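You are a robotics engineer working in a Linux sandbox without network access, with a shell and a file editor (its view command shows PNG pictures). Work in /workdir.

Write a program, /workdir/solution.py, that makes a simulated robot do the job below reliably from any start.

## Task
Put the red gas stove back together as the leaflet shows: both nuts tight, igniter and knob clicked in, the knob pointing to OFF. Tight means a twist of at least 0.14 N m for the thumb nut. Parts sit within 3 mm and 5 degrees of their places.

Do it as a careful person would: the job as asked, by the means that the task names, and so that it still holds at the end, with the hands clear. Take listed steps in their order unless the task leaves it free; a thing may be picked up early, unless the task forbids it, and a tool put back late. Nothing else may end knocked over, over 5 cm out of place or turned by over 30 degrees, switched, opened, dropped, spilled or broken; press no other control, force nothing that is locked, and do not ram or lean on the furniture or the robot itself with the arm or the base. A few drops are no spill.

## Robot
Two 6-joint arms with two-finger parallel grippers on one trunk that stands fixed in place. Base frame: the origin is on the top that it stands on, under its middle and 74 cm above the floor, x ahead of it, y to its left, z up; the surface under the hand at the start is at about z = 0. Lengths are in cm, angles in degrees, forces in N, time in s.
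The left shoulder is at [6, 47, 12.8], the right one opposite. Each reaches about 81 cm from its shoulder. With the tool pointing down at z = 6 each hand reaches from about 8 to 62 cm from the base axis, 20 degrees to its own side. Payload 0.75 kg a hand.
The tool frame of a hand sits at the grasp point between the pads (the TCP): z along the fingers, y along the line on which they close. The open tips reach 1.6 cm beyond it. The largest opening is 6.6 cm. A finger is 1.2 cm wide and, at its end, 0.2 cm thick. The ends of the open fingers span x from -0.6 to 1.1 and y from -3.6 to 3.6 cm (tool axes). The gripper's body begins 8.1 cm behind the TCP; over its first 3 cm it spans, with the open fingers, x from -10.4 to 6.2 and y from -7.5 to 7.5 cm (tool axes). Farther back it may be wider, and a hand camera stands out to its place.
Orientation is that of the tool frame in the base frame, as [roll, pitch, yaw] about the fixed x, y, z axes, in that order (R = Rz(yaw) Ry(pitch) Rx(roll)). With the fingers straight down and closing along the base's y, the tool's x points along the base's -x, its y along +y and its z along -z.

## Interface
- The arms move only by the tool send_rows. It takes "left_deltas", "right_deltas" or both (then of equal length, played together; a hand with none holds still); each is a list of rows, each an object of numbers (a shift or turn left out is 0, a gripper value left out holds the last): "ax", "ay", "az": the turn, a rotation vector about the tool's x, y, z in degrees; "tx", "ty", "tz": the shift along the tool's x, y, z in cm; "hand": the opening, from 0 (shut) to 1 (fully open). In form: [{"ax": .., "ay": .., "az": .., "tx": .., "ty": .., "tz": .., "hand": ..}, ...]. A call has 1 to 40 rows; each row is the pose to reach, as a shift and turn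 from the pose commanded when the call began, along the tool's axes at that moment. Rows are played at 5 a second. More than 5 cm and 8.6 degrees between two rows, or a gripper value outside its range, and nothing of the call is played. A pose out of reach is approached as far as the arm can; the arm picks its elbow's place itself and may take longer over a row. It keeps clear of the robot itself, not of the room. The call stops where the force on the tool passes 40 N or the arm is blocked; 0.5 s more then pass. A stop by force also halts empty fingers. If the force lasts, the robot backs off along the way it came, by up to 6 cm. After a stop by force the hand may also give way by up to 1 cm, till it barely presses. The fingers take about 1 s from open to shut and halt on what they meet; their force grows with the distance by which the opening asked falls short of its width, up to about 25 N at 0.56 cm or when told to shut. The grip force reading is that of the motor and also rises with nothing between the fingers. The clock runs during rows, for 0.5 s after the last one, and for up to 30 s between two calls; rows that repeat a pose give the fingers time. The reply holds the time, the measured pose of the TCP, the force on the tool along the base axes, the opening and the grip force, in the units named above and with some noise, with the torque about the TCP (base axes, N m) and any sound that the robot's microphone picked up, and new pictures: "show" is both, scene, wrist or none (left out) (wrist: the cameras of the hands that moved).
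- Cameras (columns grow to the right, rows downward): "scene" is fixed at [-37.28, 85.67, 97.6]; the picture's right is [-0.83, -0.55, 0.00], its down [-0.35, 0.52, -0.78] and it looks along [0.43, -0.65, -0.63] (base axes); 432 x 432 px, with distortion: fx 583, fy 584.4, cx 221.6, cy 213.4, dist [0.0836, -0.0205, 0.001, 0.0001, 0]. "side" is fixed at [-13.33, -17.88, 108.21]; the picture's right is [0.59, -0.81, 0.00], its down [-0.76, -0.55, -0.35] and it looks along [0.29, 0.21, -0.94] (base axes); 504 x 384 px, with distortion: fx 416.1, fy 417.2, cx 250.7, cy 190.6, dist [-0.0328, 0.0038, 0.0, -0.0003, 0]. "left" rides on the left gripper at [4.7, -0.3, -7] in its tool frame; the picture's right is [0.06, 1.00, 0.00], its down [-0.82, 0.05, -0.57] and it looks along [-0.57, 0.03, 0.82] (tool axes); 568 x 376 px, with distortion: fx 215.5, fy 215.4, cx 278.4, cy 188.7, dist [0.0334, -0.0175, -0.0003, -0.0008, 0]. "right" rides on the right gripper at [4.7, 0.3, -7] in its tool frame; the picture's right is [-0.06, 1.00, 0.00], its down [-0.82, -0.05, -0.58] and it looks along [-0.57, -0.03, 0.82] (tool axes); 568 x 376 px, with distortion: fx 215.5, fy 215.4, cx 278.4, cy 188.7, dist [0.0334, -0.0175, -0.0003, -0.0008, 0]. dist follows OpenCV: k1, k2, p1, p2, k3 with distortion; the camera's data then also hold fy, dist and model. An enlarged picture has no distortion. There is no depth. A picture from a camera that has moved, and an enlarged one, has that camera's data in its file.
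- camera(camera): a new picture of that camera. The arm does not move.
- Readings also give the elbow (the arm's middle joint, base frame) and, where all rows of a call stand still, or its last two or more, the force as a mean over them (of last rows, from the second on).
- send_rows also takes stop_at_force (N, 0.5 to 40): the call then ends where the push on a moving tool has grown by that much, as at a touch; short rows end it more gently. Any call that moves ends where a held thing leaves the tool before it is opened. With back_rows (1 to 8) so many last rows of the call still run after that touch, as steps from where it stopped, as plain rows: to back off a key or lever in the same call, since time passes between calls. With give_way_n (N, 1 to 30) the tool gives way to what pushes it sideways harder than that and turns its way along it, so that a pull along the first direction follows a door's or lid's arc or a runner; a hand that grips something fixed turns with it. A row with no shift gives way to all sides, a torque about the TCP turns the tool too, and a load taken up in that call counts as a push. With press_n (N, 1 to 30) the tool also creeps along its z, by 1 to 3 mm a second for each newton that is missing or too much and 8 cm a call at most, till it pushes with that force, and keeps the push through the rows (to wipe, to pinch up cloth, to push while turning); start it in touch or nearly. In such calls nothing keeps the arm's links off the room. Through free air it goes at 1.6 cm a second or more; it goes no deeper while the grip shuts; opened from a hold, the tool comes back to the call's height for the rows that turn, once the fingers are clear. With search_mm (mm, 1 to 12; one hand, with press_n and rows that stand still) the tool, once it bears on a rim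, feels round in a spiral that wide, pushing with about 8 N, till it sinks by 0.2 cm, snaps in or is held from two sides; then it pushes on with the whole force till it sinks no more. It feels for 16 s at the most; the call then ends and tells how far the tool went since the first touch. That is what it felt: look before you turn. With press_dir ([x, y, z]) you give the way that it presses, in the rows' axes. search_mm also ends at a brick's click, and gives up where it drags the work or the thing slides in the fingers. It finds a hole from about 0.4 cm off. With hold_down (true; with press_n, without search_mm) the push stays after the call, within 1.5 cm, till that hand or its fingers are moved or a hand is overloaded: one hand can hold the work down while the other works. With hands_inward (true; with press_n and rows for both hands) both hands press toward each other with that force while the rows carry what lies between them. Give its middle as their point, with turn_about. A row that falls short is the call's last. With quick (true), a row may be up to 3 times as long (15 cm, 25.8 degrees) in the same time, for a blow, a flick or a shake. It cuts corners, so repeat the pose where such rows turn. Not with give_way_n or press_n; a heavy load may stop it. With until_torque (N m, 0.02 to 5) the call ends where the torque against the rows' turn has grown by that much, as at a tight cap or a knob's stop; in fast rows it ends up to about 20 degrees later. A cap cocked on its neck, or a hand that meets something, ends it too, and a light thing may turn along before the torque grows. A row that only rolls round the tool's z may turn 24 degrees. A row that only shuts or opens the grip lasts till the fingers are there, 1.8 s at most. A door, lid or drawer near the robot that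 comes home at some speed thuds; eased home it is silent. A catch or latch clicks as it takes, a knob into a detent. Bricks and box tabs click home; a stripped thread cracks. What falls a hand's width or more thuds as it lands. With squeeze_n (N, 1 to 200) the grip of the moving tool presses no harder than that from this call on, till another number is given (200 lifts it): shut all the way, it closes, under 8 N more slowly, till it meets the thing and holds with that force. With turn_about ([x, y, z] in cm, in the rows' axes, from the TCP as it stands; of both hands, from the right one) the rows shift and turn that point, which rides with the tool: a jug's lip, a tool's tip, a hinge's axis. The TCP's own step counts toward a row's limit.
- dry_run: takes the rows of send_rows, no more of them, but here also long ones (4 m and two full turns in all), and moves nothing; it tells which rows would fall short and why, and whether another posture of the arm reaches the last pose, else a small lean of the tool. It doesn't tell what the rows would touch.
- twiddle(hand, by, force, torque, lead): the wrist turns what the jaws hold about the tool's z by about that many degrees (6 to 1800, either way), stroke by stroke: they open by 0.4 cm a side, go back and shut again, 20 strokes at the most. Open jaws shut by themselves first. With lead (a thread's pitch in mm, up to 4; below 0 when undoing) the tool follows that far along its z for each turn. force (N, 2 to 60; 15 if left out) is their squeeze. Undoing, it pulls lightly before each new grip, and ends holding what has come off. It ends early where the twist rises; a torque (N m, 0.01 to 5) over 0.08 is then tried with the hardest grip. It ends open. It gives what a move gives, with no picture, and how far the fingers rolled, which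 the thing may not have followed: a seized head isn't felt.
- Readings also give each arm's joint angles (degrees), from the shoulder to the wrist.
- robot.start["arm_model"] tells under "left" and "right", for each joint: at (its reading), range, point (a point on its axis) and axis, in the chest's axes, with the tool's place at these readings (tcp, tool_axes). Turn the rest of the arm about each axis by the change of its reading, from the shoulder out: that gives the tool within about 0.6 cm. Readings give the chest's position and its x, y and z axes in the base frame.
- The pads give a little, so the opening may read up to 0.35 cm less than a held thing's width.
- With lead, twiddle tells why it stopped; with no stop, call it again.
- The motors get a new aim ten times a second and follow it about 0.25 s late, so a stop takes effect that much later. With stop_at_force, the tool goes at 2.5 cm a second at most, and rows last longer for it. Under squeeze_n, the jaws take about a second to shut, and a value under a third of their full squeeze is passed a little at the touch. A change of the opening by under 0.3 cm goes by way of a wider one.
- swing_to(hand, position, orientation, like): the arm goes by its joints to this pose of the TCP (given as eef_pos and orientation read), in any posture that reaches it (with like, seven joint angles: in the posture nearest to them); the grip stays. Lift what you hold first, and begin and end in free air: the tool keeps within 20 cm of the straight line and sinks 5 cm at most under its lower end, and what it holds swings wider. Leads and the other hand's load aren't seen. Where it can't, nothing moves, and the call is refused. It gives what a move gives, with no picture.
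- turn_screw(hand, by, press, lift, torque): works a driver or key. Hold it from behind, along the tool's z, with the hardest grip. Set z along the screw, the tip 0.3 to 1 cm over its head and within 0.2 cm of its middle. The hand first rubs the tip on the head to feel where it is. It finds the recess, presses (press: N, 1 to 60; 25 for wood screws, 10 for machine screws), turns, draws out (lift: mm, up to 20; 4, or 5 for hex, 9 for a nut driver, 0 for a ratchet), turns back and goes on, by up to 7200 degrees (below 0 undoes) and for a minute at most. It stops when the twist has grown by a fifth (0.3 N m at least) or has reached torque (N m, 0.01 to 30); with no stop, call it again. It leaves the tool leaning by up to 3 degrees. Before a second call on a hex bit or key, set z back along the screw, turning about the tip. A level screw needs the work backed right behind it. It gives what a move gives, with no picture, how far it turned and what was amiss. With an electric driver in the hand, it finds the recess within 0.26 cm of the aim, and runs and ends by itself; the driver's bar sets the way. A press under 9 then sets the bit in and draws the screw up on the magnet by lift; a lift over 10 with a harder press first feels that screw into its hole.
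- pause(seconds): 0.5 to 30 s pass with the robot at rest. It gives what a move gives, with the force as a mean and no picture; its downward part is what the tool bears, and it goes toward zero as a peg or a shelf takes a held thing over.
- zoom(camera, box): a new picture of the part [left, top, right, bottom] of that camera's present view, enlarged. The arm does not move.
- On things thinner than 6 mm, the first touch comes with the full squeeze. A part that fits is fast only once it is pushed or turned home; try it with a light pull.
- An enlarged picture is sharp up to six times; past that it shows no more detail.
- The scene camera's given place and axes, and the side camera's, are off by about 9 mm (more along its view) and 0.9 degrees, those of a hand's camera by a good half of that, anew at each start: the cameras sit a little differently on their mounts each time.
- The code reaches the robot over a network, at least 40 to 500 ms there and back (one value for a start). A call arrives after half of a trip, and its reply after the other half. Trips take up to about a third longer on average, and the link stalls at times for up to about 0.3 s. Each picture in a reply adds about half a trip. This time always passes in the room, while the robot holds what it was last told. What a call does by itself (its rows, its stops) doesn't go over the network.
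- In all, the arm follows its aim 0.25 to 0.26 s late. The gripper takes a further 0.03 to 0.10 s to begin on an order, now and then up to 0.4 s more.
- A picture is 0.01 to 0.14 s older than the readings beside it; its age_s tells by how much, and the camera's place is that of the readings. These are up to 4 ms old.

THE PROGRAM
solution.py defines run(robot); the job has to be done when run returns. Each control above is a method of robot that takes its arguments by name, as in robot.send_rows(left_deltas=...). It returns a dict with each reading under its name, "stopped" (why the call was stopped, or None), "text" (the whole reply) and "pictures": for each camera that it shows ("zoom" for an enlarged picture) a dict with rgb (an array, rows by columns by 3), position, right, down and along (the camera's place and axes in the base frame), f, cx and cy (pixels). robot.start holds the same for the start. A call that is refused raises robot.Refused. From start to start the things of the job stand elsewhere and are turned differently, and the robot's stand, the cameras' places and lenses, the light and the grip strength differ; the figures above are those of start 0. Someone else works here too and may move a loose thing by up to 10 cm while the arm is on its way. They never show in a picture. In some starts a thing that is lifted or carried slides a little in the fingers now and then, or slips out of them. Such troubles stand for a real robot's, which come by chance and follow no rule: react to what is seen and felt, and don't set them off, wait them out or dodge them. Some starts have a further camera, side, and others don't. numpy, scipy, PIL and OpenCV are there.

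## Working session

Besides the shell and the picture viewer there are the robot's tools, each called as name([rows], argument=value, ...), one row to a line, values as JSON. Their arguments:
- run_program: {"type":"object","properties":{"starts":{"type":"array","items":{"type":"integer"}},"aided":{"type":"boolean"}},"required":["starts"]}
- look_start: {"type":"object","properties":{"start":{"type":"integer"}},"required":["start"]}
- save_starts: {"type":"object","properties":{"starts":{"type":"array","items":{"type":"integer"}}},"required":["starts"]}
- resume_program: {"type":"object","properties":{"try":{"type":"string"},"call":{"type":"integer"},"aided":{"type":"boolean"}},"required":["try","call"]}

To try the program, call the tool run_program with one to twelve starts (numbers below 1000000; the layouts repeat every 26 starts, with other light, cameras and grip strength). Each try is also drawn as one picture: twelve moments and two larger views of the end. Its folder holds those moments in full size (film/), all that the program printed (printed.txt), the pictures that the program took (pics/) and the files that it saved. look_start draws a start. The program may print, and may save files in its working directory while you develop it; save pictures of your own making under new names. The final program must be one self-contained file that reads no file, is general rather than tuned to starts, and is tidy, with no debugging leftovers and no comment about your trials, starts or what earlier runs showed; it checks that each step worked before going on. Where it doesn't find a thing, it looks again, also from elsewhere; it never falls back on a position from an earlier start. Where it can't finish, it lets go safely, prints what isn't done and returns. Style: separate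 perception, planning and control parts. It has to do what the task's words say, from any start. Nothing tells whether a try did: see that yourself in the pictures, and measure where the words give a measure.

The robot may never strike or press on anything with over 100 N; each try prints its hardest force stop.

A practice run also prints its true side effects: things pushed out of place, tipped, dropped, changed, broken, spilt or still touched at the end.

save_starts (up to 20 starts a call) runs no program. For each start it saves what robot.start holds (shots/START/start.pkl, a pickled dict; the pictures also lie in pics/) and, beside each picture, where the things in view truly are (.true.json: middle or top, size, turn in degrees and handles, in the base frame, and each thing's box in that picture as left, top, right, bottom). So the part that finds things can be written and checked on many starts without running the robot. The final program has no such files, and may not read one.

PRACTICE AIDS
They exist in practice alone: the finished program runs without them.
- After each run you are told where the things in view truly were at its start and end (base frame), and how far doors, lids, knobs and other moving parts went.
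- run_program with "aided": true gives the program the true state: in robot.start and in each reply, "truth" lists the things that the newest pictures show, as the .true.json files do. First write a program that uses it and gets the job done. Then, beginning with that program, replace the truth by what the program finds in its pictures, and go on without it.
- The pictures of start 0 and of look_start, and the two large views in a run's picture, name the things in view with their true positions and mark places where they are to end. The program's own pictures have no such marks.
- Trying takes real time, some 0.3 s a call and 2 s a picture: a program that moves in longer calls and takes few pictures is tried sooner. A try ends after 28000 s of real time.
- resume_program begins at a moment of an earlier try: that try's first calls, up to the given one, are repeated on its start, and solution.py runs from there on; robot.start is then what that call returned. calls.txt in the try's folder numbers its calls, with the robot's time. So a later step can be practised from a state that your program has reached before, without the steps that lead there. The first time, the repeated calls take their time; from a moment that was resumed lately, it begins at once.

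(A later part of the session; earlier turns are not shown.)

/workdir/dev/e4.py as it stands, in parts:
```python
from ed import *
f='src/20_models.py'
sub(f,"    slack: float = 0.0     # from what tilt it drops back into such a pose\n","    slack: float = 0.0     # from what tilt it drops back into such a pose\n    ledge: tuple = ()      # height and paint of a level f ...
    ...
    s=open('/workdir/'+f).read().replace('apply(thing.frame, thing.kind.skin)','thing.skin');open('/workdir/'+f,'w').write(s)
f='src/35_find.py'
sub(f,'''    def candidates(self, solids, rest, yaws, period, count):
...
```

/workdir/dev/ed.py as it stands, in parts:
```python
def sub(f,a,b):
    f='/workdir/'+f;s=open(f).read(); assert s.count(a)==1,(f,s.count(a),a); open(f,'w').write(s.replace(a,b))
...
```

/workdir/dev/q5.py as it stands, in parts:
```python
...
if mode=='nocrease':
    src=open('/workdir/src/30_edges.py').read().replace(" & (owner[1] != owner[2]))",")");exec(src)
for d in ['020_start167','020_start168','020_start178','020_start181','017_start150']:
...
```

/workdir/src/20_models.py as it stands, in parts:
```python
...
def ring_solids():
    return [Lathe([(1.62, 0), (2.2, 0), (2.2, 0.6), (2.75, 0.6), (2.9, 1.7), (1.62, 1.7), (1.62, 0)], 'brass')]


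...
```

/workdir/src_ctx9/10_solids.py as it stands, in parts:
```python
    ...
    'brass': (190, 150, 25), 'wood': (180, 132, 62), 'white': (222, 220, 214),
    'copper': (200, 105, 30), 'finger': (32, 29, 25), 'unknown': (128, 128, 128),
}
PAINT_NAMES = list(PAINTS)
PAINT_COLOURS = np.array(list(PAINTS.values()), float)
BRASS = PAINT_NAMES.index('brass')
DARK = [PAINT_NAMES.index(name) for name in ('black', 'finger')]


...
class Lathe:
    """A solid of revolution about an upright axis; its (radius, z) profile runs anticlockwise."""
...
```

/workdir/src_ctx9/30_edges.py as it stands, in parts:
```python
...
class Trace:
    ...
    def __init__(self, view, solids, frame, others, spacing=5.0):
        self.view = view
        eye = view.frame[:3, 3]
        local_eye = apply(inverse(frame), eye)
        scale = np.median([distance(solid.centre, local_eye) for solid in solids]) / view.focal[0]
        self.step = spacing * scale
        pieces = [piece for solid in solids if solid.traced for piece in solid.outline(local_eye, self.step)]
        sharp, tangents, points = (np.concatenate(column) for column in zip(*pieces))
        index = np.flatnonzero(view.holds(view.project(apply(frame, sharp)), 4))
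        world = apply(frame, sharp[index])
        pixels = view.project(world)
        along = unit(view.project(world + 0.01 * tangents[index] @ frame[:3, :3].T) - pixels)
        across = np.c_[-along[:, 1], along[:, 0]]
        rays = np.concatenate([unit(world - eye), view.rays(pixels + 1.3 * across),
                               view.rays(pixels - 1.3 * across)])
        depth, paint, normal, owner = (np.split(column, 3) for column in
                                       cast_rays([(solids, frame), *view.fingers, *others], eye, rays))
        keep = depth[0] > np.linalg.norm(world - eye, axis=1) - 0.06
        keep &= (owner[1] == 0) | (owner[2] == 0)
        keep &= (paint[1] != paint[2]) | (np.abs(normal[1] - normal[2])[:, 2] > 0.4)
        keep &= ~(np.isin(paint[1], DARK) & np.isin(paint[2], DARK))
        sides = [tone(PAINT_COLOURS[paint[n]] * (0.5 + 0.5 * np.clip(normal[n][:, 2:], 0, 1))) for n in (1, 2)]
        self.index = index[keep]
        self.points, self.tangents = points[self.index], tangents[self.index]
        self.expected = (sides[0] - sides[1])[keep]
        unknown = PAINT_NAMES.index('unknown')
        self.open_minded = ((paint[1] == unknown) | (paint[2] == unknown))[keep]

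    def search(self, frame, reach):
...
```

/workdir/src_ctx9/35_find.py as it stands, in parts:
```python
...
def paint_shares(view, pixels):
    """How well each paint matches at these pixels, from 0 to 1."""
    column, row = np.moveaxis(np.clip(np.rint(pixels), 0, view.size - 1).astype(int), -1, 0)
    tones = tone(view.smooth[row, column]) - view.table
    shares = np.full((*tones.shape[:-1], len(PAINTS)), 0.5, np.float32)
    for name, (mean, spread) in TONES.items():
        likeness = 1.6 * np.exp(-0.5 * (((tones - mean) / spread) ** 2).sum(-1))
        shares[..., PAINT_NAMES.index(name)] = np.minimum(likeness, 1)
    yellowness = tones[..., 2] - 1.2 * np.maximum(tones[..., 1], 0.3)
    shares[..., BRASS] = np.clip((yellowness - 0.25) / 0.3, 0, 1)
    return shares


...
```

```bash
cd /workdir && cp -r src src_ctx10 && cat dev/ed.py dev/c5.py dev/w.sh && cat exp/watch.py | head -120
```

```text
def sub(f,a,b):
    f='/workdir/'+f;s=open(f).read(); assert s.count(a)==1,(f,s.count(a),a); open(f,'w').write(s.replace(a,b))
def between(f,a,b,new):
    """replace from the start of a up to (not including) b; b=None: to the end"""
    f='/workdir/'+f;s=open(f).read(); assert s.count(a)==1,(f,s.count(a),a); i=s.index(a); j=len(s) if b is None else s.index(b,i+1); open(f,'w').write(s[:i]+new+s[j:])
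from lib import *
P=[];T=[];H=[];W=[]
for run in sorted(glob.glob('/workdir/runs/02[24]_start*')):
    F=fits_of(run.split('/')[-1]);seen=set()
    T+=[e for e in F if e['name']=='ring' and e['focal'][0]>450][:1];H+=[e for e in F if e['name']=='ring_held'][:1];W+=[e for e in F if e['name']=='ring' and e['focal'][0]<450][:1]
    for a,b in zip(F,F[1:]):
        if a['name']==b['name']=='ring' and a['call']==b['call'] and a['focal'][0]>450 and b['focal'][0]>450 and len(seen)<1: seen.add(a['call']);P.append((run,a,b))
def make(R=2.9,r=1.8,R0=2.75,z0=.66,paint='unknown'): return [Lathe([(2.2,0),(2.2,z0),(R0,z0),(R,1.7),(r,1.7)],paint),Lathe([(r,1.7),(1.62,1.55),(1.62,0),(2.2,0)],'brass',traced=False)]
for n,S in enumerate((make(r=1.75),make(r=1.73,R0=2.8),make(r=1.74,R0=2.85),make(r=1.74,R0=2.85,z0=.74),make(r=1.74,R0=2.9,z0=.7))):
    out=[];ims=[]
    for s,a,b in P:
        V=[view_of(a),view_of(b)];st=a['start'];mid=apply(st,(0,0,.8))
        f=best_fit(V,S,[st],(.25,.25,.25,3,3,3),parts_of(a)[1],max(v.focal[0] for v in V)/40+4,pivot=inverse(st)@pose(mid))
        d=apply(f.frame,(0,0,.8))-mid
        out.append((f.support,np.hypot(*d[:2]),d[2],tilt_of(f.frame)));ims+=draw(f)
    out=np.array(out);print(n,'mean',out.mean(0).round(2),'min sup %.2f max tilt %.1f'%(out[:,0].min(),out[:,3].max()))
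    im2=[]
    for nm,E,sp in (('whole',W,(.6,.6,.15,.3,.3,3)),('table',T,(.15,.15,.05,.3,.3,3)),('held',H,(.1,.1,.1,2,2,2))):
        r=[]
        for e in E:
            f=best_fit([view_of(e)],S,[e['start']],sp,parts_of(e)[1],10);r.append((f.support,f.frame[2,3]-e['start'][2,3],angle_between(f.frame,e['start'])));im2+=draw(f)*(len(r)<3)
        r=np.array(r);print('   ',nm,r.mean(0).round(2),'min %.2f'%r[:,0].min())
    if n==1:
        ims=[cv2.resize(i,(426,282)) for i in ims[-6:]+im2];cv2.imwrite('../view/a.png',np.vstack([np.hstack(ims[i:i+4]) for i in range(0,12,4)])[:,:,::-1])
#!/bin/bash
# w.sh RUN FROM TO [exclude-regex] : lines of dev.txt between two calls
awk -v a=$2 -v b=$3 '$1+0>=a && $1+0<=b' /workdir/runs/*$1/dev.txt | grep -v "${4:-NOTHING}" | cut -c1-${W:-170}


# ---- development watch: logs fits, compares with truth ----
import sys, traceback
LOG=open('dev.txt','w');CUR={};NF=[0];FITS=[]
def log(*a): print('%4d %5.0f'%(CUR['R'].n,CUR['R'].state.get('time_s',0)),*a,file=LOG,flush=True)
def v2s(v): return '['+' '.join('%.2f'%x for x in v[:3])+'|'+' '.join('%.1f'%x for x in v[3:])+']'
def short(t): return t.kind.name.split()[-1]
def keep(name,fit,thing,start,others):
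    for k,t in enumerate(fit.traces):
        NF[0]+=1
        im=t.view.rgb.copy(); uv=t.view.project(apply(fit.frame,t.points)); w=t.match(fit.frame,1.5)[1]
        for p,q in zip(uv,w): cv2.circle(im,tuple(int(round(c*16)) for c in p),12,(0,255,0) if q>.15 else (255,0,255),-1,cv2.LINE_AA,4)
        cv2.imwrite(f'fit_{NF[0]:03d}_{name}.jpg',im[:,:,::-1],[1,92])
        keep_view(name,t.view,thing,start,fit.frame,fit.support)
    return NF[0]
def keep_view(name,v,thing,start,frame,support):
    FITS.append(dict(n=NF[0],name=name,call=CUR['R'].n,rgb=v.rgb,focal=v.focal,centre=v.centre,lens=v.lens,frame=v.frame,table=v.table,truth=true_one(thing),stove=TR.get('stove'),fingers=[(distance(f[0].corners[:4].mean(0),f[2].corners[:4].mean(0))-.17,T) for f,T in v.fingers],start=start,fit=frame,support=support,things=[(o.kind.name,o.frame,o is thing,o.rides_on(thing)) for o in CUR['F'].scene.things]))
_fit=Sight.fit
def fit_(s,views,thing,*a,**k):
    st=thing.frame;f=_fit(s,views,thing,*a,**k);n=keep(short(thing)+'_held'*isinstance(thing.holder,Arm),f,thing,st,None)
    log('  fit',n,short(thing),'x%d'%len(views) if len(views)>1 else '','%.2f/%d'%(f.support,f.points),v2s(np.r_[f.frame[:3,3]-st[:3,3],rotation_vector(f.frame[:3,:3]@st[:3,:3].T)]),'z %.2f'%(f.frame[2,3]-(thing.root.frame[2,3] if thing.root is not thing else 0)));return f
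Sight.fit=fit_
_th=Sight.track_held
def th_(s,view,thing,*a,**k):
    l0=thing.local.copy();ok=_th(s,view,thing,*a,**k);p=apply(inverse(l0),thing.grip.pad)
    log('  held',short(thing),ok,v2s(np.r_[apply(thing.local,p)-thing.grip.pad,rotation_vector(thing.local[:3,:3]@l0[:3,:3].T)]));return ok
Sight.track_held=th_
_rn=Sight.read_nut
def rn_(s,whole,close,nut):
    st=nut.frame;r=_rn(s,whole,close,nut)
    for nm,v in (('nuttop',whole),('nutside',close)):
        NF[0]+=1;keep_view(nm,v,nut,st,nut.frame,0);cv2.imwrite(f'fit_{NF[0]:03d}_{nm}.jpg',v.rgb[:,:,::-1],[1,92])
    log('  read_nut',NF[0],r,'tilt %.0f->%.0f'%(tilt_of(st),tilt_of(nut.frame)),'moved',(nut.middle-apply(st,NUT.middle)).round(2),'turned %.0f'%angle_between(st,nut.frame),'TRUE',true_rel(nut));return r
Sight.read_nut=rn_
_riv=Sight.rivals
def riv_(s,views,thing,*a,**k):
    r=_riv(s,views,thing,*a,**k);log('  rivals',short(thing),len(views),' '.join('%.2f(%.0f,%.0f,%.1f,y%.0f,t%.0f)'%(q,*f[:3,3],yaw_of(f),tilt_of(f)) for q,f in r[:3]));return r
Sight.rivals=riv_
def watch(cls,name,before=None,after=None):
    old=getattr(cls,name)
    def new(s,*a,**k):
        if before: log(name,before(s,*a,**k))
        r=old(s,*a,**k)
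        if after: log('  '+name,after(s,r,*a,**k))
        return r
    setattr(cls,name,new)
def e2s(a,goal,pt): return '[%.2f %.2f %.2f]'%tuple(a.error(goal,pt))
def snd(a): return ' '.join(l for l in a.reply['text'].splitlines() if l.startswith('heard'))
def lean_of(T): return 180-tilt_of(T)
def where(seat): return short(seat.holder) if seat.holder else 'table %s t%.0f'%(seat.frame[:2,3].round(0),tilt_of(seat.frame))
watch(Fitter,'reach_for',lambda s,t,m:f'{short(t)} {m.arm.side} lean {lean_of(m.source@m.grip.tool):.0f} cost {m.cost:.1f} to {where(m.seat)}',lambda s,r,t,m:f'{r}')
watch(Fitter,'lift',None,lambda s,r,t:f'{short(t)} width {s.arm.opening}')
watch(Fitter,'put',lambda s,t,seat:f'{short(t)} {t.holder.side} to {where(seat)}',lambda s,r,t,seat:f'{s.arm.sounds[-2:]} lean {lean_of(s.arm.frame):.0f}')
watch(Fitter,'release',None,lambda s,r,t,seat,*a:f'{short(t)} {r} {v2s(to_vector(inverse(seat.frame)@t.frame))} TRUE {true_rel(t)}')
TR={}
def true_one(t):
    T=[x for e in CUR['R'].log[-4:] for x in e['r'].get('truth') or ()];st=[x for x in T if x['name']=='red stove case']
    if st: TR['stove']=true_frame(st[-1])
    c=[x for x in T if NAMES.get(x['name']) is t.kind]
    if not c or 'stove' not in TR: return None
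    mine=apply(inverse(CUR['F'].scene.one(CASE).frame),t.middle);return min(c[::-1],key=lambda x:distance(apply(inverse(TR['stove']),x['centre']),mine))
def true_rel(t):
    x=true_one(t)
    if x is None: return '-'
    S=inverse(CUR['F'].scene.one(CASE).frame)
    return '%s foot %.1f yaw %.0f tilt %s (mine %s y%.0f t%.0f)'%(apply(inverse(TR['stove']),x['centre']).round(1),x['foot_top_z'][0],wrap(x['yaw']-yaw_of(TR['stove'])),x['tilt'],apply(S,t.middle).round(1),yaw_of(S@t.frame),tilt_of(t.frame))
watch(Sight,'misfit',None,lambda s,r,v,t:'%s %.2f %.1f'%(short(t),*r))
watch(Fitter,'empty_hand',lambda s,t:f'{short(t)} TRUE {true_rel(t)}',lambda s,r,t:r)
watch(Fitter,'hunt',lambda s,t:short(t))
TW=[]
_roll=Arm.roll
def roll_(s,angle,*a,**k):
    r=_roll(s,angle,*a,**k)
    if 'until_torque' in k: TW.append('%.2f%s'%(s.reply[s.side+'_wrist_torque'][2],'!'*r)+('(w%.2f)'%s.opening)*(not s.holds(NUT.grips[0])))
    return r
Arm.roll=roll_
def tw_(*a):
    t=' '.join(TW);TW.clear();return t
watch(Fitter,'screw_down',None,tw_)
_note=Arm.note
def note_(s,r):
    _note(s,r)
    if 'R' in CUR and r.get('stopped') and 'torque grew' not in r['stopped'] or 'heard' in r['text'] or 'out of reach' in r['text']: log('  !!',s.side,r.get('stopped'),extra_text(r)[:200],'w',s.opening,'at',s.frame[:3,3].round(1))
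Arm.note=note_
def ti_(s,m): Exception.__init__(s,m);log('TROUBLE',type(s).__name__,m,tw_())
Trouble.__init__=ti_
watch(Fitter,'look_round',lambda s,t:short(t))
watch(Fitter,'calibrate',None,lambda s,r,a,st:f'{a.side} off {a.offsets.round(1)} {v2s(to_vector(r))}')
watch(Arm,'settle',None,lambda s,r,g,p,*a,**k:e2s(s,g,p))
watch(Arm,'land',None,lambda s,r,g,p,*a,**k:e2s(s,g,p)+snd(s))
watch(Arm,'sink',None,lambda s,r,g,p:e2s(s,g,p)+snd(s)+str(s.reply[s.side+'_ft_force']))
watch(Arm,'press',None,lambda s,r,f,p:f'{f} z {apply(s.frame,p)[2]:.2f} {snd(s)}')
_sp=spot_stove
def spot_stove(view,guess):
    f=_sp(view,guess);log('  spot %.2f'%f.support,v2s(to_vector(inverse(guess)@f.frame)));return f
def extra_text(r): return ' | '.join(l for l in r['text'].splitlines() if not l.startswith(('left_','right_','chest','time_s')) and 'joints allow' not in l)
def finish(R):
    for e in R.log:
        for p in (e['r'].get('pictures') or {}).values():
            if not e['tag'].startswith('keep'): p.pop('rgb',None) if e['r'] is not R.start else None
    R.save();pickle.dump(FITS,open('fits.pkl','wb'))
def check_truth(F,R):
    T={}
    for r in [R.start]+[e['r'] for e in R.log]:
        for t in r.get('truth') or (): T[(t['name'],round(t['centre'][0]),round(t['centre'][1]))]=t
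    T=[(NAMES[t['name']],true_frame(t)) for t in T.values() if t['name'] in NAMES]
    st=[f for k,f in T if k is CASE]
    if not st: return
    fix=F.scene.one(CASE).frame@inverse(st[0]);txt='stove '+v2s(to_vector(inverse(st[0])@F.scene.one(CASE).frame))
    for t in F.scene.things:
        if t.holder is None and t.kind is not CASE:
            c=[fix@f for k,f in T if k is t.kind]
            if not c: continue
            f=min(c,key=lambda f:distance(f[:2,3],t.frame[:2,3]));d=distance(f[:2,3],t.frame[:2,3]);a=wrap(yaw_of(f)-yaw_of(t.frame),t.kind.period or 1e-3)
            txt+=f' {short(t)} {d:.1f}/{a:.0f}'
            if d>2.5 or abs(a)>15 and t.kind is not KNOB: txt+='!!';print('WRONG',short(t))
    log(txt)
```

```bash
cd /workdir && cat dev/lib.py && cat exp/harness.py exp/aid.py exp/j2.py
```

```text
import glob,sys,os
from u import *
for f in sorted(glob.glob('/workdir/src/*.py')): exec(compile(open(f).read(),f,'exec'),globals())
def draw(fit_or_traces,frame=None,scale=1):
    out=[]
    trs=fit_or_traces.traces if hasattr(fit_or_traces,'traces') else fit_or_traces
    frame=fit_or_traces.frame if frame is None else frame
    for t in trs:
        im=cv2.resize(t.view.rgb,None,fx=scale,fy=scale,interpolation=cv2.INTER_CUBIC) if scale!=1 else t.view.rgb.copy()
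        uv=t.view.project(apply(frame,t.points));w=t.match(frame,1.5)[1] if hasattr(t,'merit') else np.ones(len(uv))
        for p,k in zip(uv,w):
            cv2.circle(im,tuple(int(round(((c+.5)*scale-.5)*16)) for c in p),16 if scale>1 else 12,(0,255,0) if k>.15 else (255,0,255),-1,cv2.LINE_AA,4)
        out.append(im)
    return out
def rd(run,n):
    import json
    p=json.load(open(rundir(run)+f'/pics/{n}.json'));p={k:np.array(v) if isinstance(v,list) else v for k,v in p.items()};p['rgb']=cv2.imread(rundir(run)+f'/pics/{n}.png')[:,:,::-1].copy();return p
def tool_of(state,h): return pose(state[h+'_eef_pos'],Rotation.from_euler('xyz',state[h+'_orientation'],degrees=True).as_matrix())
def raw_points(solids,eye,step): return np.concatenate([p[2] for s in solids if s.traced for p in s.outline(eye,step)])
def measure(make,D,free,views,frames,others,spread=(3,3,3,6,6,6),rounds=(6,4,3,2),sig=None,verbose=True,group=None):
    """joint fit of dimensions (names in free) and one pose per view"""
    D=dict(D);D0=dict(D);frames=[f.copy() for f in frames];f0=[f.copy() for f in frames];n=len(free);sig=sig or {}
    for reach in rounds:
        S=make(D);N=n+6*len(views);H=np.zeros((N,N));g=np.zeros(N);trs=[];Js=[]
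        Sp=[(make({**D,k:D[k]+1e-3}),make({**D,k:D[k]-1e-3})) for k in free]
        for i,v in enumerate(views):
            t=Trace(v,S,frames[i],others[i]);t.search(frames[i],reach);eye=apply(inverse(frames[i]),v.frame[:3,3]);base=raw_points(S,eye,t.step);J=np.zeros((len(t.points),N));P0=t.points
            for j in range(n):
                for sg,s in zip((1,-1),Sp[j]):
                    q=raw_points(s,eye,t.step)
                    if len(q)==len(base) and np.abs(q-base).max()<.02:
                        t.points=q[t.index];J[:,j]=t.position(frames[i])/1e-3*sg;break
            t.points=P0
            for j in range(6): J[:,n+6*i+j]=t.position(frames[i]@from_vector(np.eye(6)[j]*.01))/.01
            trs.append(t);Js.append(J)
        x=np.zeros(N);pr=np.r_[[1/sig.get(k,.5)**2 for k in free],np.tile(1/np.array(spread,float)**2,len(views))]
        x0=np.r_[[D0[k]-D[k] for k in free],np.concatenate([to_vector(inverse(a)@b) for a,b in zip(frames,f0)])]
        for width in np.geomspace(reach,max(reach/3,.7),6):
            H=np.diag(pr);g=pr*(x0-x);res=[]
            for t,J in zip(trs,Js):
                gaps=t.offsets-(J@x)[:,None];w=t.merit/(1+(gaps/width)**2)**2;b=w.argmax(1);r=np.arange(len(b));w=w[r,b];gp=np.where(w>0,gaps[r,b],0)
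                H=H+(J.T*w)@J;g=g+(J.T*w)@gp;res.append(gp[w>.15])
            x=x+np.linalg.solve(H,g)
        for j,k in enumerate(free): D[k]+=x[j]
        frames=[f@from_vector(x[n+6*i:n+6*i+6]) for i,f in enumerate(frames)]
    sd=np.sqrt(np.diag(np.linalg.inv(H)))
    if verbose: print(' '.join(f'{k}={D[k]:.3f}({sd[j]:.3f})' for j,k in enumerate(free)),'| rms %.2f'%np.concatenate(res).std())
    S=make(D);fits=[fit_pose([v],S,f,spread,o,2) for v,f,o in zip(views,frames,others)]
    return D,fits
def measure2(make,D,free,views,frames,others,group=None,spread=(3,3,3,6,6,6),rounds=(6,4,3,2),sig=None):
    """like measure, but make(D,i) per view and poses shared by group (a common correction in the body's frame)"""
    D=dict(D);D0=dict(D);group=list(range(len(views))) if group is None else group;G=max(group)+1;f0=[f.copy() for f in frames];n=len(free);sig=sig or {};X=np.zeros((G,6))
    spread=np.broadcast_to(np.array(spread,float),(G,6))
    for reach in rounds:
        frames=[f@from_vector(X[g]) for f,g in zip(f0,group)];N=n+6*G;trs=[];Js=[]
        for i,v in enumerate(views):
            S=make(D,i);t=Trace(v,S,frames[i],others[i]);t.search(frames[i],reach);eye=apply(inverse(frames[i]),v.frame[:3,3]);base=raw_points(S,eye,t.step);J=np.zeros((len(t.points),N));P0=t.points
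            for j,k in enumerate(free):
                for sg in (1,-1):
                    q=raw_points(make({**D,k:D[k]+sg*1e-3},i),eye,t.step)
                    if len(q)==len(base) and np.abs(q-base).max()<.02:
                        t.points=q[t.index];J[:,j]=t.position(frames[i])/1e-3*sg;break
            t.points=P0
            for j in range(6): J[:,n+6*group[i]+j]=t.position(f0[i]@from_vector(X[group[i]]+np.eye(6)[j]*.01))/.01
            trs.append(t);Js.append(J)
        x=np.zeros(N);pr=np.r_[[1/sig.get(k,.5)**2 for k in free],1/spread.ravel()**2];x0=np.r_[[D0[k]-D[k] for k in free],-X.ravel()]
        for width in np.geomspace(reach,max(reach/3,.7),6):
            H=np.diag(pr);g=pr*(x0-x);res=[];sup=[]
            for t,J in zip(trs,Js):
                gaps=t.offsets-(J@x)[:,None];w=t.merit/(1+(gaps/width)**2)**2;b=w.argmax(1);r=np.arange(len(b));w=w[r,b];gp=np.where(w>0,gaps[r,b],0)
                H=H+(J.T*w)@J;g=g+(J.T*w)@gp;res.append(gp[w>.15]);sup.append((w>.15).mean())
            x=x+np.linalg.solve(H,g)
        for j,k in enumerate(free): D[k]+=x[j]
        X+=x[n:].reshape(G,6)
    sd=np.sqrt(np.diag(np.linalg.inv(H)));frames=[f@from_vector(X[g]) for f,g in zip(f0,group)]
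    print(' '.join(f'{k}={D[k]:.3f}({sd[j]:.3f})' for j,k in enumerate(free)),'| rms %.2f'%np.concatenate(res).std(),np.round(sup,2))
    fits=[]
    for i,v in enumerate(views):
        t=Trace(v,make(D,i),frames[i],others[i]);t.search(frames[i],2);fits.append(Fit(frames[i],0,0,X[group[i]],[t]))
    return D,fits
exec(open('/workdir/exp/aid.py').read());exec(open('/workdir/exp/layouts.py').read())
ST=pickle.load(open('/workdir/shots/8/start.pkl','rb'))
def chain_of(h): return Chain(ST['arm_model'][h],np.array(ST['chest position']))
def true_things(start): return [Thing(NAMES[t['name']],true_frame(t)) for t in LAYOUTS[start%26][0]]
def cal_views(d,tags=None,raw=False):
    s=int(d.split('start')[1]);L=pickle.load(open(d+'/log.pkl','rb'));T=true_things(s);stove=[t for t in T if t.kind is CASE][0].frame;C=pickle.load(open(d+'/cal.pkl','rb'));out=[]
    for p in pics(L):
        h=p['kind']
        if tags and p['tag'] not in tags: continue
        off,m,st=C[h];c=chain_of(h);fix=stove@inverse(pose(st[:3,3]*[1,1,0],rotation(yaw_of(st)*UP)));tool=fix@c.forward(c.solve(tool_of(p['state'],h))+off)
        v=View(p,tool@m)
        if raw: v=View(p);tool=tool_of(p['state'],h)
        v.hand=(finger_solids(p['state'][h+'_width']),tool);v.side=h;v.tag=p['tag'];out.append(v)
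    return out,T
KINDS={k.name:k for k in NAMES.values()}
def fits_of(run): return pickle.load(open(rundir(run)+'/fits.pkl','rb'))
def view_of(e,scale=1,blur=0):
    rgb=e['rgb'];f=e['focal'];c=e['centre']
    if blur: rgb=cv2.GaussianBlur(rgb,(0,0),blur)
    if scale!=1: rgb=cv2.resize(rgb,None,fx=1/scale,fy=1/scale,interpolation=cv2.INTER_AREA);f=f/scale;c=(c+.5)/scale-.5
    F=e['frame'];return View(dict(rgb=rgb,f=f[0],fy=f[1],cx=c[0],cy=c[1],dist=e['lens'],position=F[:3,3],right=F[:3,0],down=F[:3,1],along=F[:3,2]),F,[(finger_solids(o),T) for o,T in e['fingers']])
def parts_of(e):
    me=[t for t in e['things'] if t[2]][0];S=KINDS[me[0]].solids+[s.moved(inverse(me[1])@t[1]) for t in e['things'] if t[3] for s in KINDS[t[0]].solids]
    return S,[(KINDS[t[0]].solids,t[1]) for t in e['things'] if not t[2] and not t[3]]
def replay(run,side,first=0,last=10**9):
    """(call, start joints, commands, end joints, entry, synced) from the rows sent"""
    L=load(run);st=[e for e in L if e['r'].get('chest position') is not None][0]['r'];c=chain_of(side)
    for e in L[:0]: pass
    cmd=None;q=None;sync=False
    for i,e in enumerate(L):
        a,r=e['args'],e['r']
        if side+'_eef_pos' not in r: continue
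        new=c.solve(tool_of(r,side));cmds=[]
        if e['name']=='swing_to' and a['hand']==side:
            cmd=pose(a['position'],Rotation.from_euler('xyz',a['orientation'],degrees=True).as_matrix());sync=True;cmds=[c.solve(cmd)]
        elif e['name']=='send_rows' and side+'_deltas' in a:
            F=[cmd@from_vector([w[k] for k in ('tx','ty','tz','ax','ay','az')]) for w in a[side+'_deltas']];cmds=[c.solve(f) for f in F];cmd=F[-1]
            if r.get('stopped') or 'out of reach' in r['text']: sync=False;cmd=tool_of(r,side)
        if cmds and q is not None and first<=i+1<=last: yield i+1,q,np.array(cmds),new,e,sync
        if cmds or q is None: q=new


# ---- development harness ----
import pickle, time, base64, zlib
np.set_printoptions(precision=2, suppress=True, linewidth=200)
class Logged:
    def __init__(s, robot):
        s._r = robot; s.start = robot.start; s.Refused = robot.Refused; s.log = []; s.tag = ''; s.n = 0; s.state = {}
    def __getattr__(s, name):
        def call(**k):
            r = getattr(s._r, name)(**k); s.n += 1
            s.state.update({a: b for a, b in r.items() if a not in ('pictures', 'truth', 'text')})
            s.log.append(dict(name=name, tag=s.tag, args=k, r=r, state=dict(s.state)))
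            return r
        return call
    def save(s): pickle.dump(s.log, open('log.pkl', 'wb'))
def down(p, az=0, tilt=0): return pose(p) @ turn(z=az) @ turn(y=180 - tilt)
def dump(name, fit, scale=1):
    for k, t in enumerate(fit.traces):
        im = t.view.rgb.copy(); uv = t.view.project(apply(fit.frame, t.points)); w = t.match(fit.frame, 1.5)[1]
        for p, q in zip(uv, w): cv2.circle(im, tuple(int(round(c * 16)) for c in p), 12, (0, 255, 0) if q > .15 else (255, 0, 255), -1, cv2.LINE_AA, 4)
        cv2.imwrite(f'fit_{name}_{k}.png', im[:, :, ::-1])
NAMES={'red stove case':CASE,'burner body':BODY,'drip plate':PLATE,'flame ring':RING,'burner cap':CAP,'pan prong':PRONG,'igniter':IGNITER,'stove knob':KNOB,'thumb nut':NUT,'prong rack':RACK,'parts board':BOARD,'leaflet':LEAFLET}
def true_frame(t):
    k=NAMES[t['name']];F=shift(*t['centre'][:2])@turn(z=t['yaw'])
    if k is CASE: return F@shift(-4.7)
    if k is LEAFLET: return F@turn(z=90)@shift(-9.65)
    if k is BOARD: return F@shift(6)
    if k is RACK: return F@turn(z=90)@shift(-1)
    if k is KNOB: return F@turn(z=-90)
    if k is PRONG: return F@turn(z=180)@shift(-2,0,1.2)
    if k is IGNITER: return F@shift(z=.8)
    if k is NUT and t['tilt']>45: return F@NUT.lying[0]
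    if k is NUT: return raised(F,t['centre'][2]-.8)
    return F
_run=run
_fi=Fitter.__init__
def fi_(s,r): CUR['F']=s;_fi(s,r)
Fitter.__init__=fi_
_fp=Fitter.find_parts
def fp_(s): _fp(s);check_truth(s,CUR['R']);CUR['R'].tag=''
Fitter.find_parts=fp_
for n in ('look_round','hunt'):
    def mk(old):
        def new(s,*a):
            R=CUR['R'];R.tag='keep_'+old.__name__
            try:
                R.camera(camera='scene');return old(s,*a)
            finally: R.tag=''
        return new
    setattr(Fitter,n,mk(getattr(Fitter,n)))
def run(robot):
    R=Logged(robot);CUR['R']=R;R.tag='keep'
    try: _run(R)
    except Exception as e:
        log(traceback.format_exc());print('FAILED',repr(e))
    finally: finish(R)
```

```bash
cd /workdir/dev && cat > /tmp/e1.py <<'EOF'
from ed import *
sub('src/10_solids.py',"""    'copper': (200, 105, 30), 'finger': (32, 29, 25), 'unknown': (128, 128, 128),
""","""    'polished': (190, 150, 25), 'finger': (32, 29, 25), 'unknown': (128, 128, 128),
""")
sub('src/10_solids.py',"""BRASS = PAINT_NAMES.index('brass')
DARK = [PAINT_NAMES.index(name) for name in ('black', 'finger')]
""","""BRASS, POLISHED = PAINT_NAMES.index('brass'), PAINT_NAMES.index('polished')
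DARK = [PAINT_NAMES.index(name) for name in ('black', 'finger')]
FICKLE = [POLISHED, PAINT_NAMES.index('unknown')]  # their edges may have any colour
""")
sub('src/30_edges.py',"""        unknown = PAINT_NAMES.index('unknown')
        self.open_minded = ((paint[1] == unknown) | (paint[2] == unknown))[keep]
""","""        self.open_minded = (np.isin(paint[1], FICKLE) | np.isin(paint[2], FICKLE))[keep]
""")
sub('src/35_find.py',"""    shares[..., BRASS] = np.clip(""","""    shares[..., BRASS] = shares[..., POLISHED] = np.clip(""")
sub('src/20_models.py',"""    return [Lathe([(1.62, 0), (2.2, 0), (2.2, 0.6), (2.75, 0.6), (2.9, 1.7), (1.62, 1.7), (1.62, 0)], 'brass')]
""","""    return [Lathe([(2.2, 0), (2.2, 0.7), (2.9, 0.7), (2.9, 1.7), (1.74, 1.7)], 'polished'),
            Lathe([(1.74, 1.7), (1.62, 1.55), (1.62, 0), (2.2, 0)], 'brass', traced=False)]
""")
EOF
PYTHONPATH=. python3 /tmp/e1.py; grep -n copper ../src/*.py; ls
```

```text
c1.py
c2.py
c3.py
c4.py
c5.py
d1.py
d2.py
e1.py
e2.py
e3.py
e4.py
ed.py
heldprongs.pkl
k1.py
k2.py
kin.pkl
kin.py
kin2.py
kin3.py
kin4.py
lag.py
lag2.py
lag3.py
lag4.py
lag5.py
lib.py
m.py
m_finger.py
m_finger2.py
m_parts.py
m_stove.py
m_stove2.py
mklay.py
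n1.py
n10.py
n2.py
n3.py
n4.py
n5.py
n6.py
n7.py
n8.py
n9.py
nutpairs.pkl
nutsc.pkl
o1.txt
o2.txt
ortho.py
p1.py
p2.py
p3.py
p4.py
p5.py
part_body.pkl
part_cap.pkl
part_ign.pkl
part_knob.pkl
part_nut.pkl
part_plate.pkl
part_prong.pkl
part_ring.pkl
q1.py
q2.py
q3.py
q4.py
q5.py
q6.py
q7.py
reach.py
rp.py
s1.py
s2.py
s3.py
sh.py
stove.pkl
stove2.pkl
sv
sv.py
t1.py
t10.py
t2.py
t3.py
t4.py
t5.py
t6.py
t7.py
t8.py
t9.py
truth.py
u.py
w.sh
```

```bash
cd /workdir && W=200 dev/w.sh 024_start221 95 310 "settle\|  fit\|held" | head -90
```

```text
  95   322   land [0.16 -0.00 0.06]
  96   324   sink [0.21 0.03 0.03][-0.1, -1.8, 0.7]
  96   324   put [] lean 2
  98   327   release nut True [0.24 0.06 -0.05|0.0 0.0 75.1] TRUE [  9.8 -18.3   0.8] foot 0.0 yaw 91 tilt 0 (mine [  9.8 -18.3   0.7] y164 t0)
 103   346   read_nut 28 True tilt 0->0 moved [0.09 0.   0.14] turned 75 TRUE [  9.8 -18.3   0.8] foot 0.0 yaw 91 tilt 0 (mine [  9.8 -18.2   0.8] y88 t0)
 103   346 reach_for nut left lean 0 cost 0.6 to stove
 108   355   reach_for True
 110   361   lift nut width 2.04
 110   361 put nut left to stove
 117   390   land [0.08 -0.14 0.45]
 120   395   sink [0.15 -0.28 0.14][-1.9, 3.5, 1.3]
 120   395   put [] lean 1
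 123   398   misfit nut inf inf
 123   398 TROUBLE Trouble the nut has come off its stud 0.06
 123   398 empty_hand nut TRUE [ 0.3 -5.6  4.3] foot 3.4 yaw 129 tilt 3 (mine [ 0.  -5.8  4.2] y125 t2)
 125   409   empty_hand False
 126   409 look_round nut
 128   417 reach_for nut left lean 5 cost 0.0 to stove
 142   443   reach_for True
 145   450   misfit nut inf inf
 145   450 TROUBLE Trouble the nut has come off its stud 0.04
 145   450 empty_hand nut TRUE [ 0.2 -5.5  4.3] foot 3.5 yaw 56 tilt 4 (mine [ 0.2 -5.6  4.2] y125 t6)
 147   461   empty_hand False
 148   461 look_round nut
 150   469 reach_for nut left lean 4 cost 0.0 to stove
 157   484   reach_for True
 160   490   misfit nut 0.11 1.9
 169   513   misfit nut 0.11 2.7
 180   539   misfit nut 0.07 3.8
 194   569   misfit nut 0.09 4.3
 205   595   misfit nut 0.09 4.3
 219   624   misfit nut 0.09 4.6
 221   635 TROUBLE Trouble the left arm refuses: row 2 steps farther than a row can; nothing moved 0.08 0.06 0.11 0.03 0.00 0.04 -0.01 0.07 0.02 0.06 0.08 0.09 0.05 0.02 0.00 0.08 0.03 0.05 0.12 0.06 
 221   635 empty_hand nut TRUE [ 0.  -5.8  3.8] foot 3.0 yaw -88 tilt 0 (mine [-0.2 -5.8  3.7] y125 t4)
 223   639   empty_hand False
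 224   639 look_round nut
 226   645 reach_for nut left lean 4 cost 0.0 to stove
 231   657   reach_for True
 234   664   misfit nut 0.03 5.0
 245   689   misfit nut 0.03 2.6
 251   704   misfit nut 0.05 4.5
 257   718   screw_down 0.05 0.05 0.07 0.06 0.08 -0.18! -0.14!
 263   730   misfit nut 0.10 4.7
 263   730   release nut True [-0.11 -0.15 -0.48|0.2 5.5 124.9] TRUE [ 0.  -5.8  3.7] foot 2.9 yaw -115 tilt 0 (mine [-0.1 -5.9  3.7] y125 t4)
 268   752   read_nut 82 True tilt 0->0 moved [-0.07 -0.09  0.18] turned 0 TRUE [ 24.8 -13.    0.8] foot 0.0 yaw -27 tilt 0 (mine [ 25.  -12.9   0.9] y91 t0)
 268   752 reach_for nut right lean 0 cost 0.7 to table [14.  0.] t0
 273   783   reach_for True
 275   787   lift nut width 2.02
 275   787 put nut right to table [14.  0.] t0
 281   801   land [0.02 0.03 0.03]
 281   801   sink [0.02 0.03 0.03][0.5, 1.7, -1.1]
 281   801   put [] lean 0
 283   805   release nut True [0.05 0.07 -0.04|0.0 0.0 75.0] TRUE [ 10.8 -18.7   0.8] foot 0.0 yaw -12 tilt 0 (mine [ 11.  -18.7   0.7] y166 t0)
 288   824   read_nut 89 True tilt 0->0 moved [0.25 0.04 0.12] turned 75 TRUE [ 10.8 -18.7   0.8] foot 0.0 yaw -12 tilt 0 (mine [ 10.9 -18.5   0.9] y91 t0)
 288   824 reach_for nut left lean 0 cost 0.5 to stove
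 291   831   reach_for True
 293   836   lift nut width 2.08
 293   836 put nut left to stove
 301   860   !! left stopped in row 5 (left hand): the force on the tool passed its limit at 40 N (the readings are from after the stop); the commanded pose is now the measured one stops so far: 1, th
 301   860 TROUBLE Bump the left hand has met something 
 307   872   land [0.06 -0.07 0.10]
 309   876   sink [0.06 -0.08 0.10][-0.4, 1.0, 2.7]
 309   876   put [] lean 1
```

```bash
cd /workdir && W=220 dev/w.sh 024_start221 110 160 | head -70; W=260 dev/w.sh 024_start221 293 312; cat dev/m.py
```

```text
 110   361   lift nut width 2.04
 110   361 put nut left to stove
 111   369   fit 31 stove  0.54/455 [0.13 0.04 -0.01|0.0 0.2 0.0] z 0.10
 112   369   fit 32 nut  0.57/423 [-0.02 0.02 0.02|0.3 0.6 -0.0] z 6.01
 112   369   held nut True [0.00 0.01 -0.02|-0.6 0.3 0.0]
 113   378   fit 33 stove  0.54/440 [0.00 -0.01 -0.02|-0.1 -0.4 -0.0] z 0.08
 114   378   fit 34 nut  0.66/400 [-0.03 -0.05 0.00|-1.5 0.3 0.0] z 3.96
 114   378   held nut True [0.03 -0.00 -0.00|1.0 1.1 -0.0]
 115   386   settle [0.04 -0.03 -0.01]
 117   390   land [0.08 -0.14 0.45]
 120   395   sink [0.15 -0.28 0.14][-1.9, 3.5, 1.3]
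 120   395   put [] lean 1
 122   398   fit 35 stove  0.48/516 [-0.17 0.03 0.08|0.9 1.4 0.0] z 0.16
 123   398   fit 36 nut  0.34/384 [0.33 -0.16 -0.16|-9.5 -1.8 0.2] z 3.34
 123   398   misfit nut inf inf
 123   398 TROUBLE Trouble the nut has come off its stud 0.06
 123   398 empty_hand nut TRUE [ 0.3 -5.6  4.3] foot 3.4 yaw 129 tilt 3 (mine [ 0.  -5.8  4.2] y125 t2)
 125   409   empty_hand False
 126   409 look_round nut
 128   417   fit 37 stove  0.84/675 [0.15 -0.05 -0.16|-0.0 0.2 -0.2] z -0.00
 128   417   fit 39 nut x2 0.92/90 [0.06 -0.19 0.21|3.2 4.2 -0.0] z 3.59
 128   417 reach_for nut left lean 5 cost 0.0 to stove
 129   420   fit 40 stove  0.60/621 [0.01 0.01 0.12|0.3 0.5 -0.0] z 0.12
 129   420   fit 41 nut  0.91/69 [0.00 0.02 -0.05|-0.0 0.0 0.0] z 3.57
 135   434   settle [-0.04 0.05 0.08]
 136   434   fit 42 nut  0.69/420 [0.02 0.05 -0.12|-0.5 -0.1 0.0] z 3.45
 141   443   settle [-0.03 -0.07 0.08]
 142   443   fit 43 nut  0.70/430 [0.02 -0.01 -0.01|-0.6 -0.4 0.0] z 3.44
 142   443   reach_for True
 144   450   fit 44 stove  0.53/520 [0.02 0.00 -0.01|0.4 0.4 -0.1] z 0.11
 145   450   fit 45 nut  0.20/428 [-0.08 0.05 0.07|1.1 2.6 0.1] z 3.49
 145   450   misfit nut inf inf
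 145   450 TROUBLE Trouble the nut has come off its stud 0.04
 145   450 empty_hand nut TRUE [ 0.2 -5.5  4.3] foot 3.5 yaw 56 tilt 4 (mine [ 0.2 -5.6  4.2] y125 t6)
 147   461   empty_hand False
 148   461 look_round nut
 150   469   fit 46 stove  0.85/703 [0.00 -0.01 -0.12|-0.0 0.1 0.1] z -0.01
 150   469   fit 48 nut x2 0.90/90 [-0.28 0.18 0.24|-0.5 -1.1 -0.0] z 3.63
 150   469 reach_for nut left lean 4 cost 0.0 to stove
 151   471   fit 49 stove  0.64/600 [-0.03 -0.01 0.13|0.3 0.4 0.1] z 0.12
 151   471   fit 50 nut  0.94/66 [-0.01 0.03 -0.07|-0.0 0.0 0.0] z 3.58
 153   479   settle [-0.02 0.01 0.11]
 154   479   fit 51 nut  0.63/348 [0.10 0.07 -0.18|-0.1 -0.2 -0.0] z 3.41
 156   484   settle [0.04 -0.04 0.01]
 157   484   fit 52 nut  0.63/432 [0.03 0.04 -0.01|-0.2 -0.3 -0.0] z 3.39
 157   484   reach_for True
 159   490   fit 53 stove  0.50/490 [0.02 0.04 0.00|0.5 0.4 -0.2] z 0.12
 160   490   fit 54 nut  0.66/432 [-0.08 -0.09 -0.03|-1.9 -0.2 0.1] z 3.34
 160   490   misfit nut 0.11 1.9
 160   490   settle [-0.01 -0.06 -0.00]
 293   836   lift nut width 2.08
 293   836 put nut left to stove
 294   844   fit 92 stove  0.65/422 [0.02 0.05 0.00|0.0 0.4 0.0] z 0.11
 295   844   fit 93 nut  0.55/417 [0.01 -0.00 0.02|-1.0 -0.1 -0.0] z 6.16
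 295   844   held nut True [-0.02 0.01 -0.02|0.9 0.5 0.0]
 296   851   fit 94 stove  0.77/307 [0.00 -0.01 0.05|-0.1 0.5 -0.2] z 0.17
 297   851   fit 95 nut  0.64/425 [-0.02 -0.02 0.03|-0.4 0.2 0.0] z 3.84
 297   851   held nut True [0.02 0.00 -0.03|0.3 0.4 0.0]
 298   855   settle [-0.04 -0.06 0.10]
 301   860   !! left stopped in row 5 (left hand): the force on the tool passed its limit at 40 N (the readings are from after the stop); the commanded pose is now the measured one stops so far: 1, the hardest at 40 N | stopped in row 5 (left hand): the force 
 301   860 TROUBLE Bump the left hand has met something 
 304   863   fit 96 stove  0.75/337 [0.01 -0.06 -0.01|-0.1 0.5 0.0] z 0.16
 305   863   fit 97 nut  0.65/389 [0.01 -0.02 0.00|-0.9 -0.3 0.0] z 4.01
 305   863   held nut True [0.00 -0.00 -0.00|0.9 0.3 -0.0]
 305   863   settle [-0.01 0.03 -0.08]
 307   872   land [0.06 -0.07 0.10]
 309   876   sink [0.06 -0.08 0.10][-0.4, 1.0, 2.7]
 309   876   put [] lean 1
 311   879   fit 98 stove  0.73/390 [0.11 -0.05 -0.02|0.2 0.4 0.1] z 0.14
 312   879   fit 99 nut  0.70/427 [-0.04 0.04 0.02|-1.4 -0.3 0.0] z 3.35
 312   879   misfit nut 0.07 1.4
import sys,glob,cv2,numpy as np
# m.py RUN n n n [RUN n n ...]  -> view/a.png
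run=None;ims=[];cols=3;size=(568,376)
for a in sys.argv[1:]:
    if a.startswith('c='): cols=int(a[2:]);size=(1704//cols,1128//cols);continue
    if 'start' in a: run=glob.glob('/workdir/runs/*'+a)[0];continue
    f=glob.glob(run+'/fit_%03d_*.jpg'%int(a))[0];im=cv2.resize(cv2.imread(f),size,interpolation=cv2.INTER_CUBIC);cv2.putText(im,f.split('start')[1][:-4],(3,14),0,.5,(255,0,255),1);ims.append(im)
while len(ims)%cols: ims.append(np.zeros_like(ims[0]))
cv2.imwrite('/workdir/view/a.png',np.vstack([np.hstack(ims[i:i+cols]) for i in range(0,len(ims),cols)]))
```

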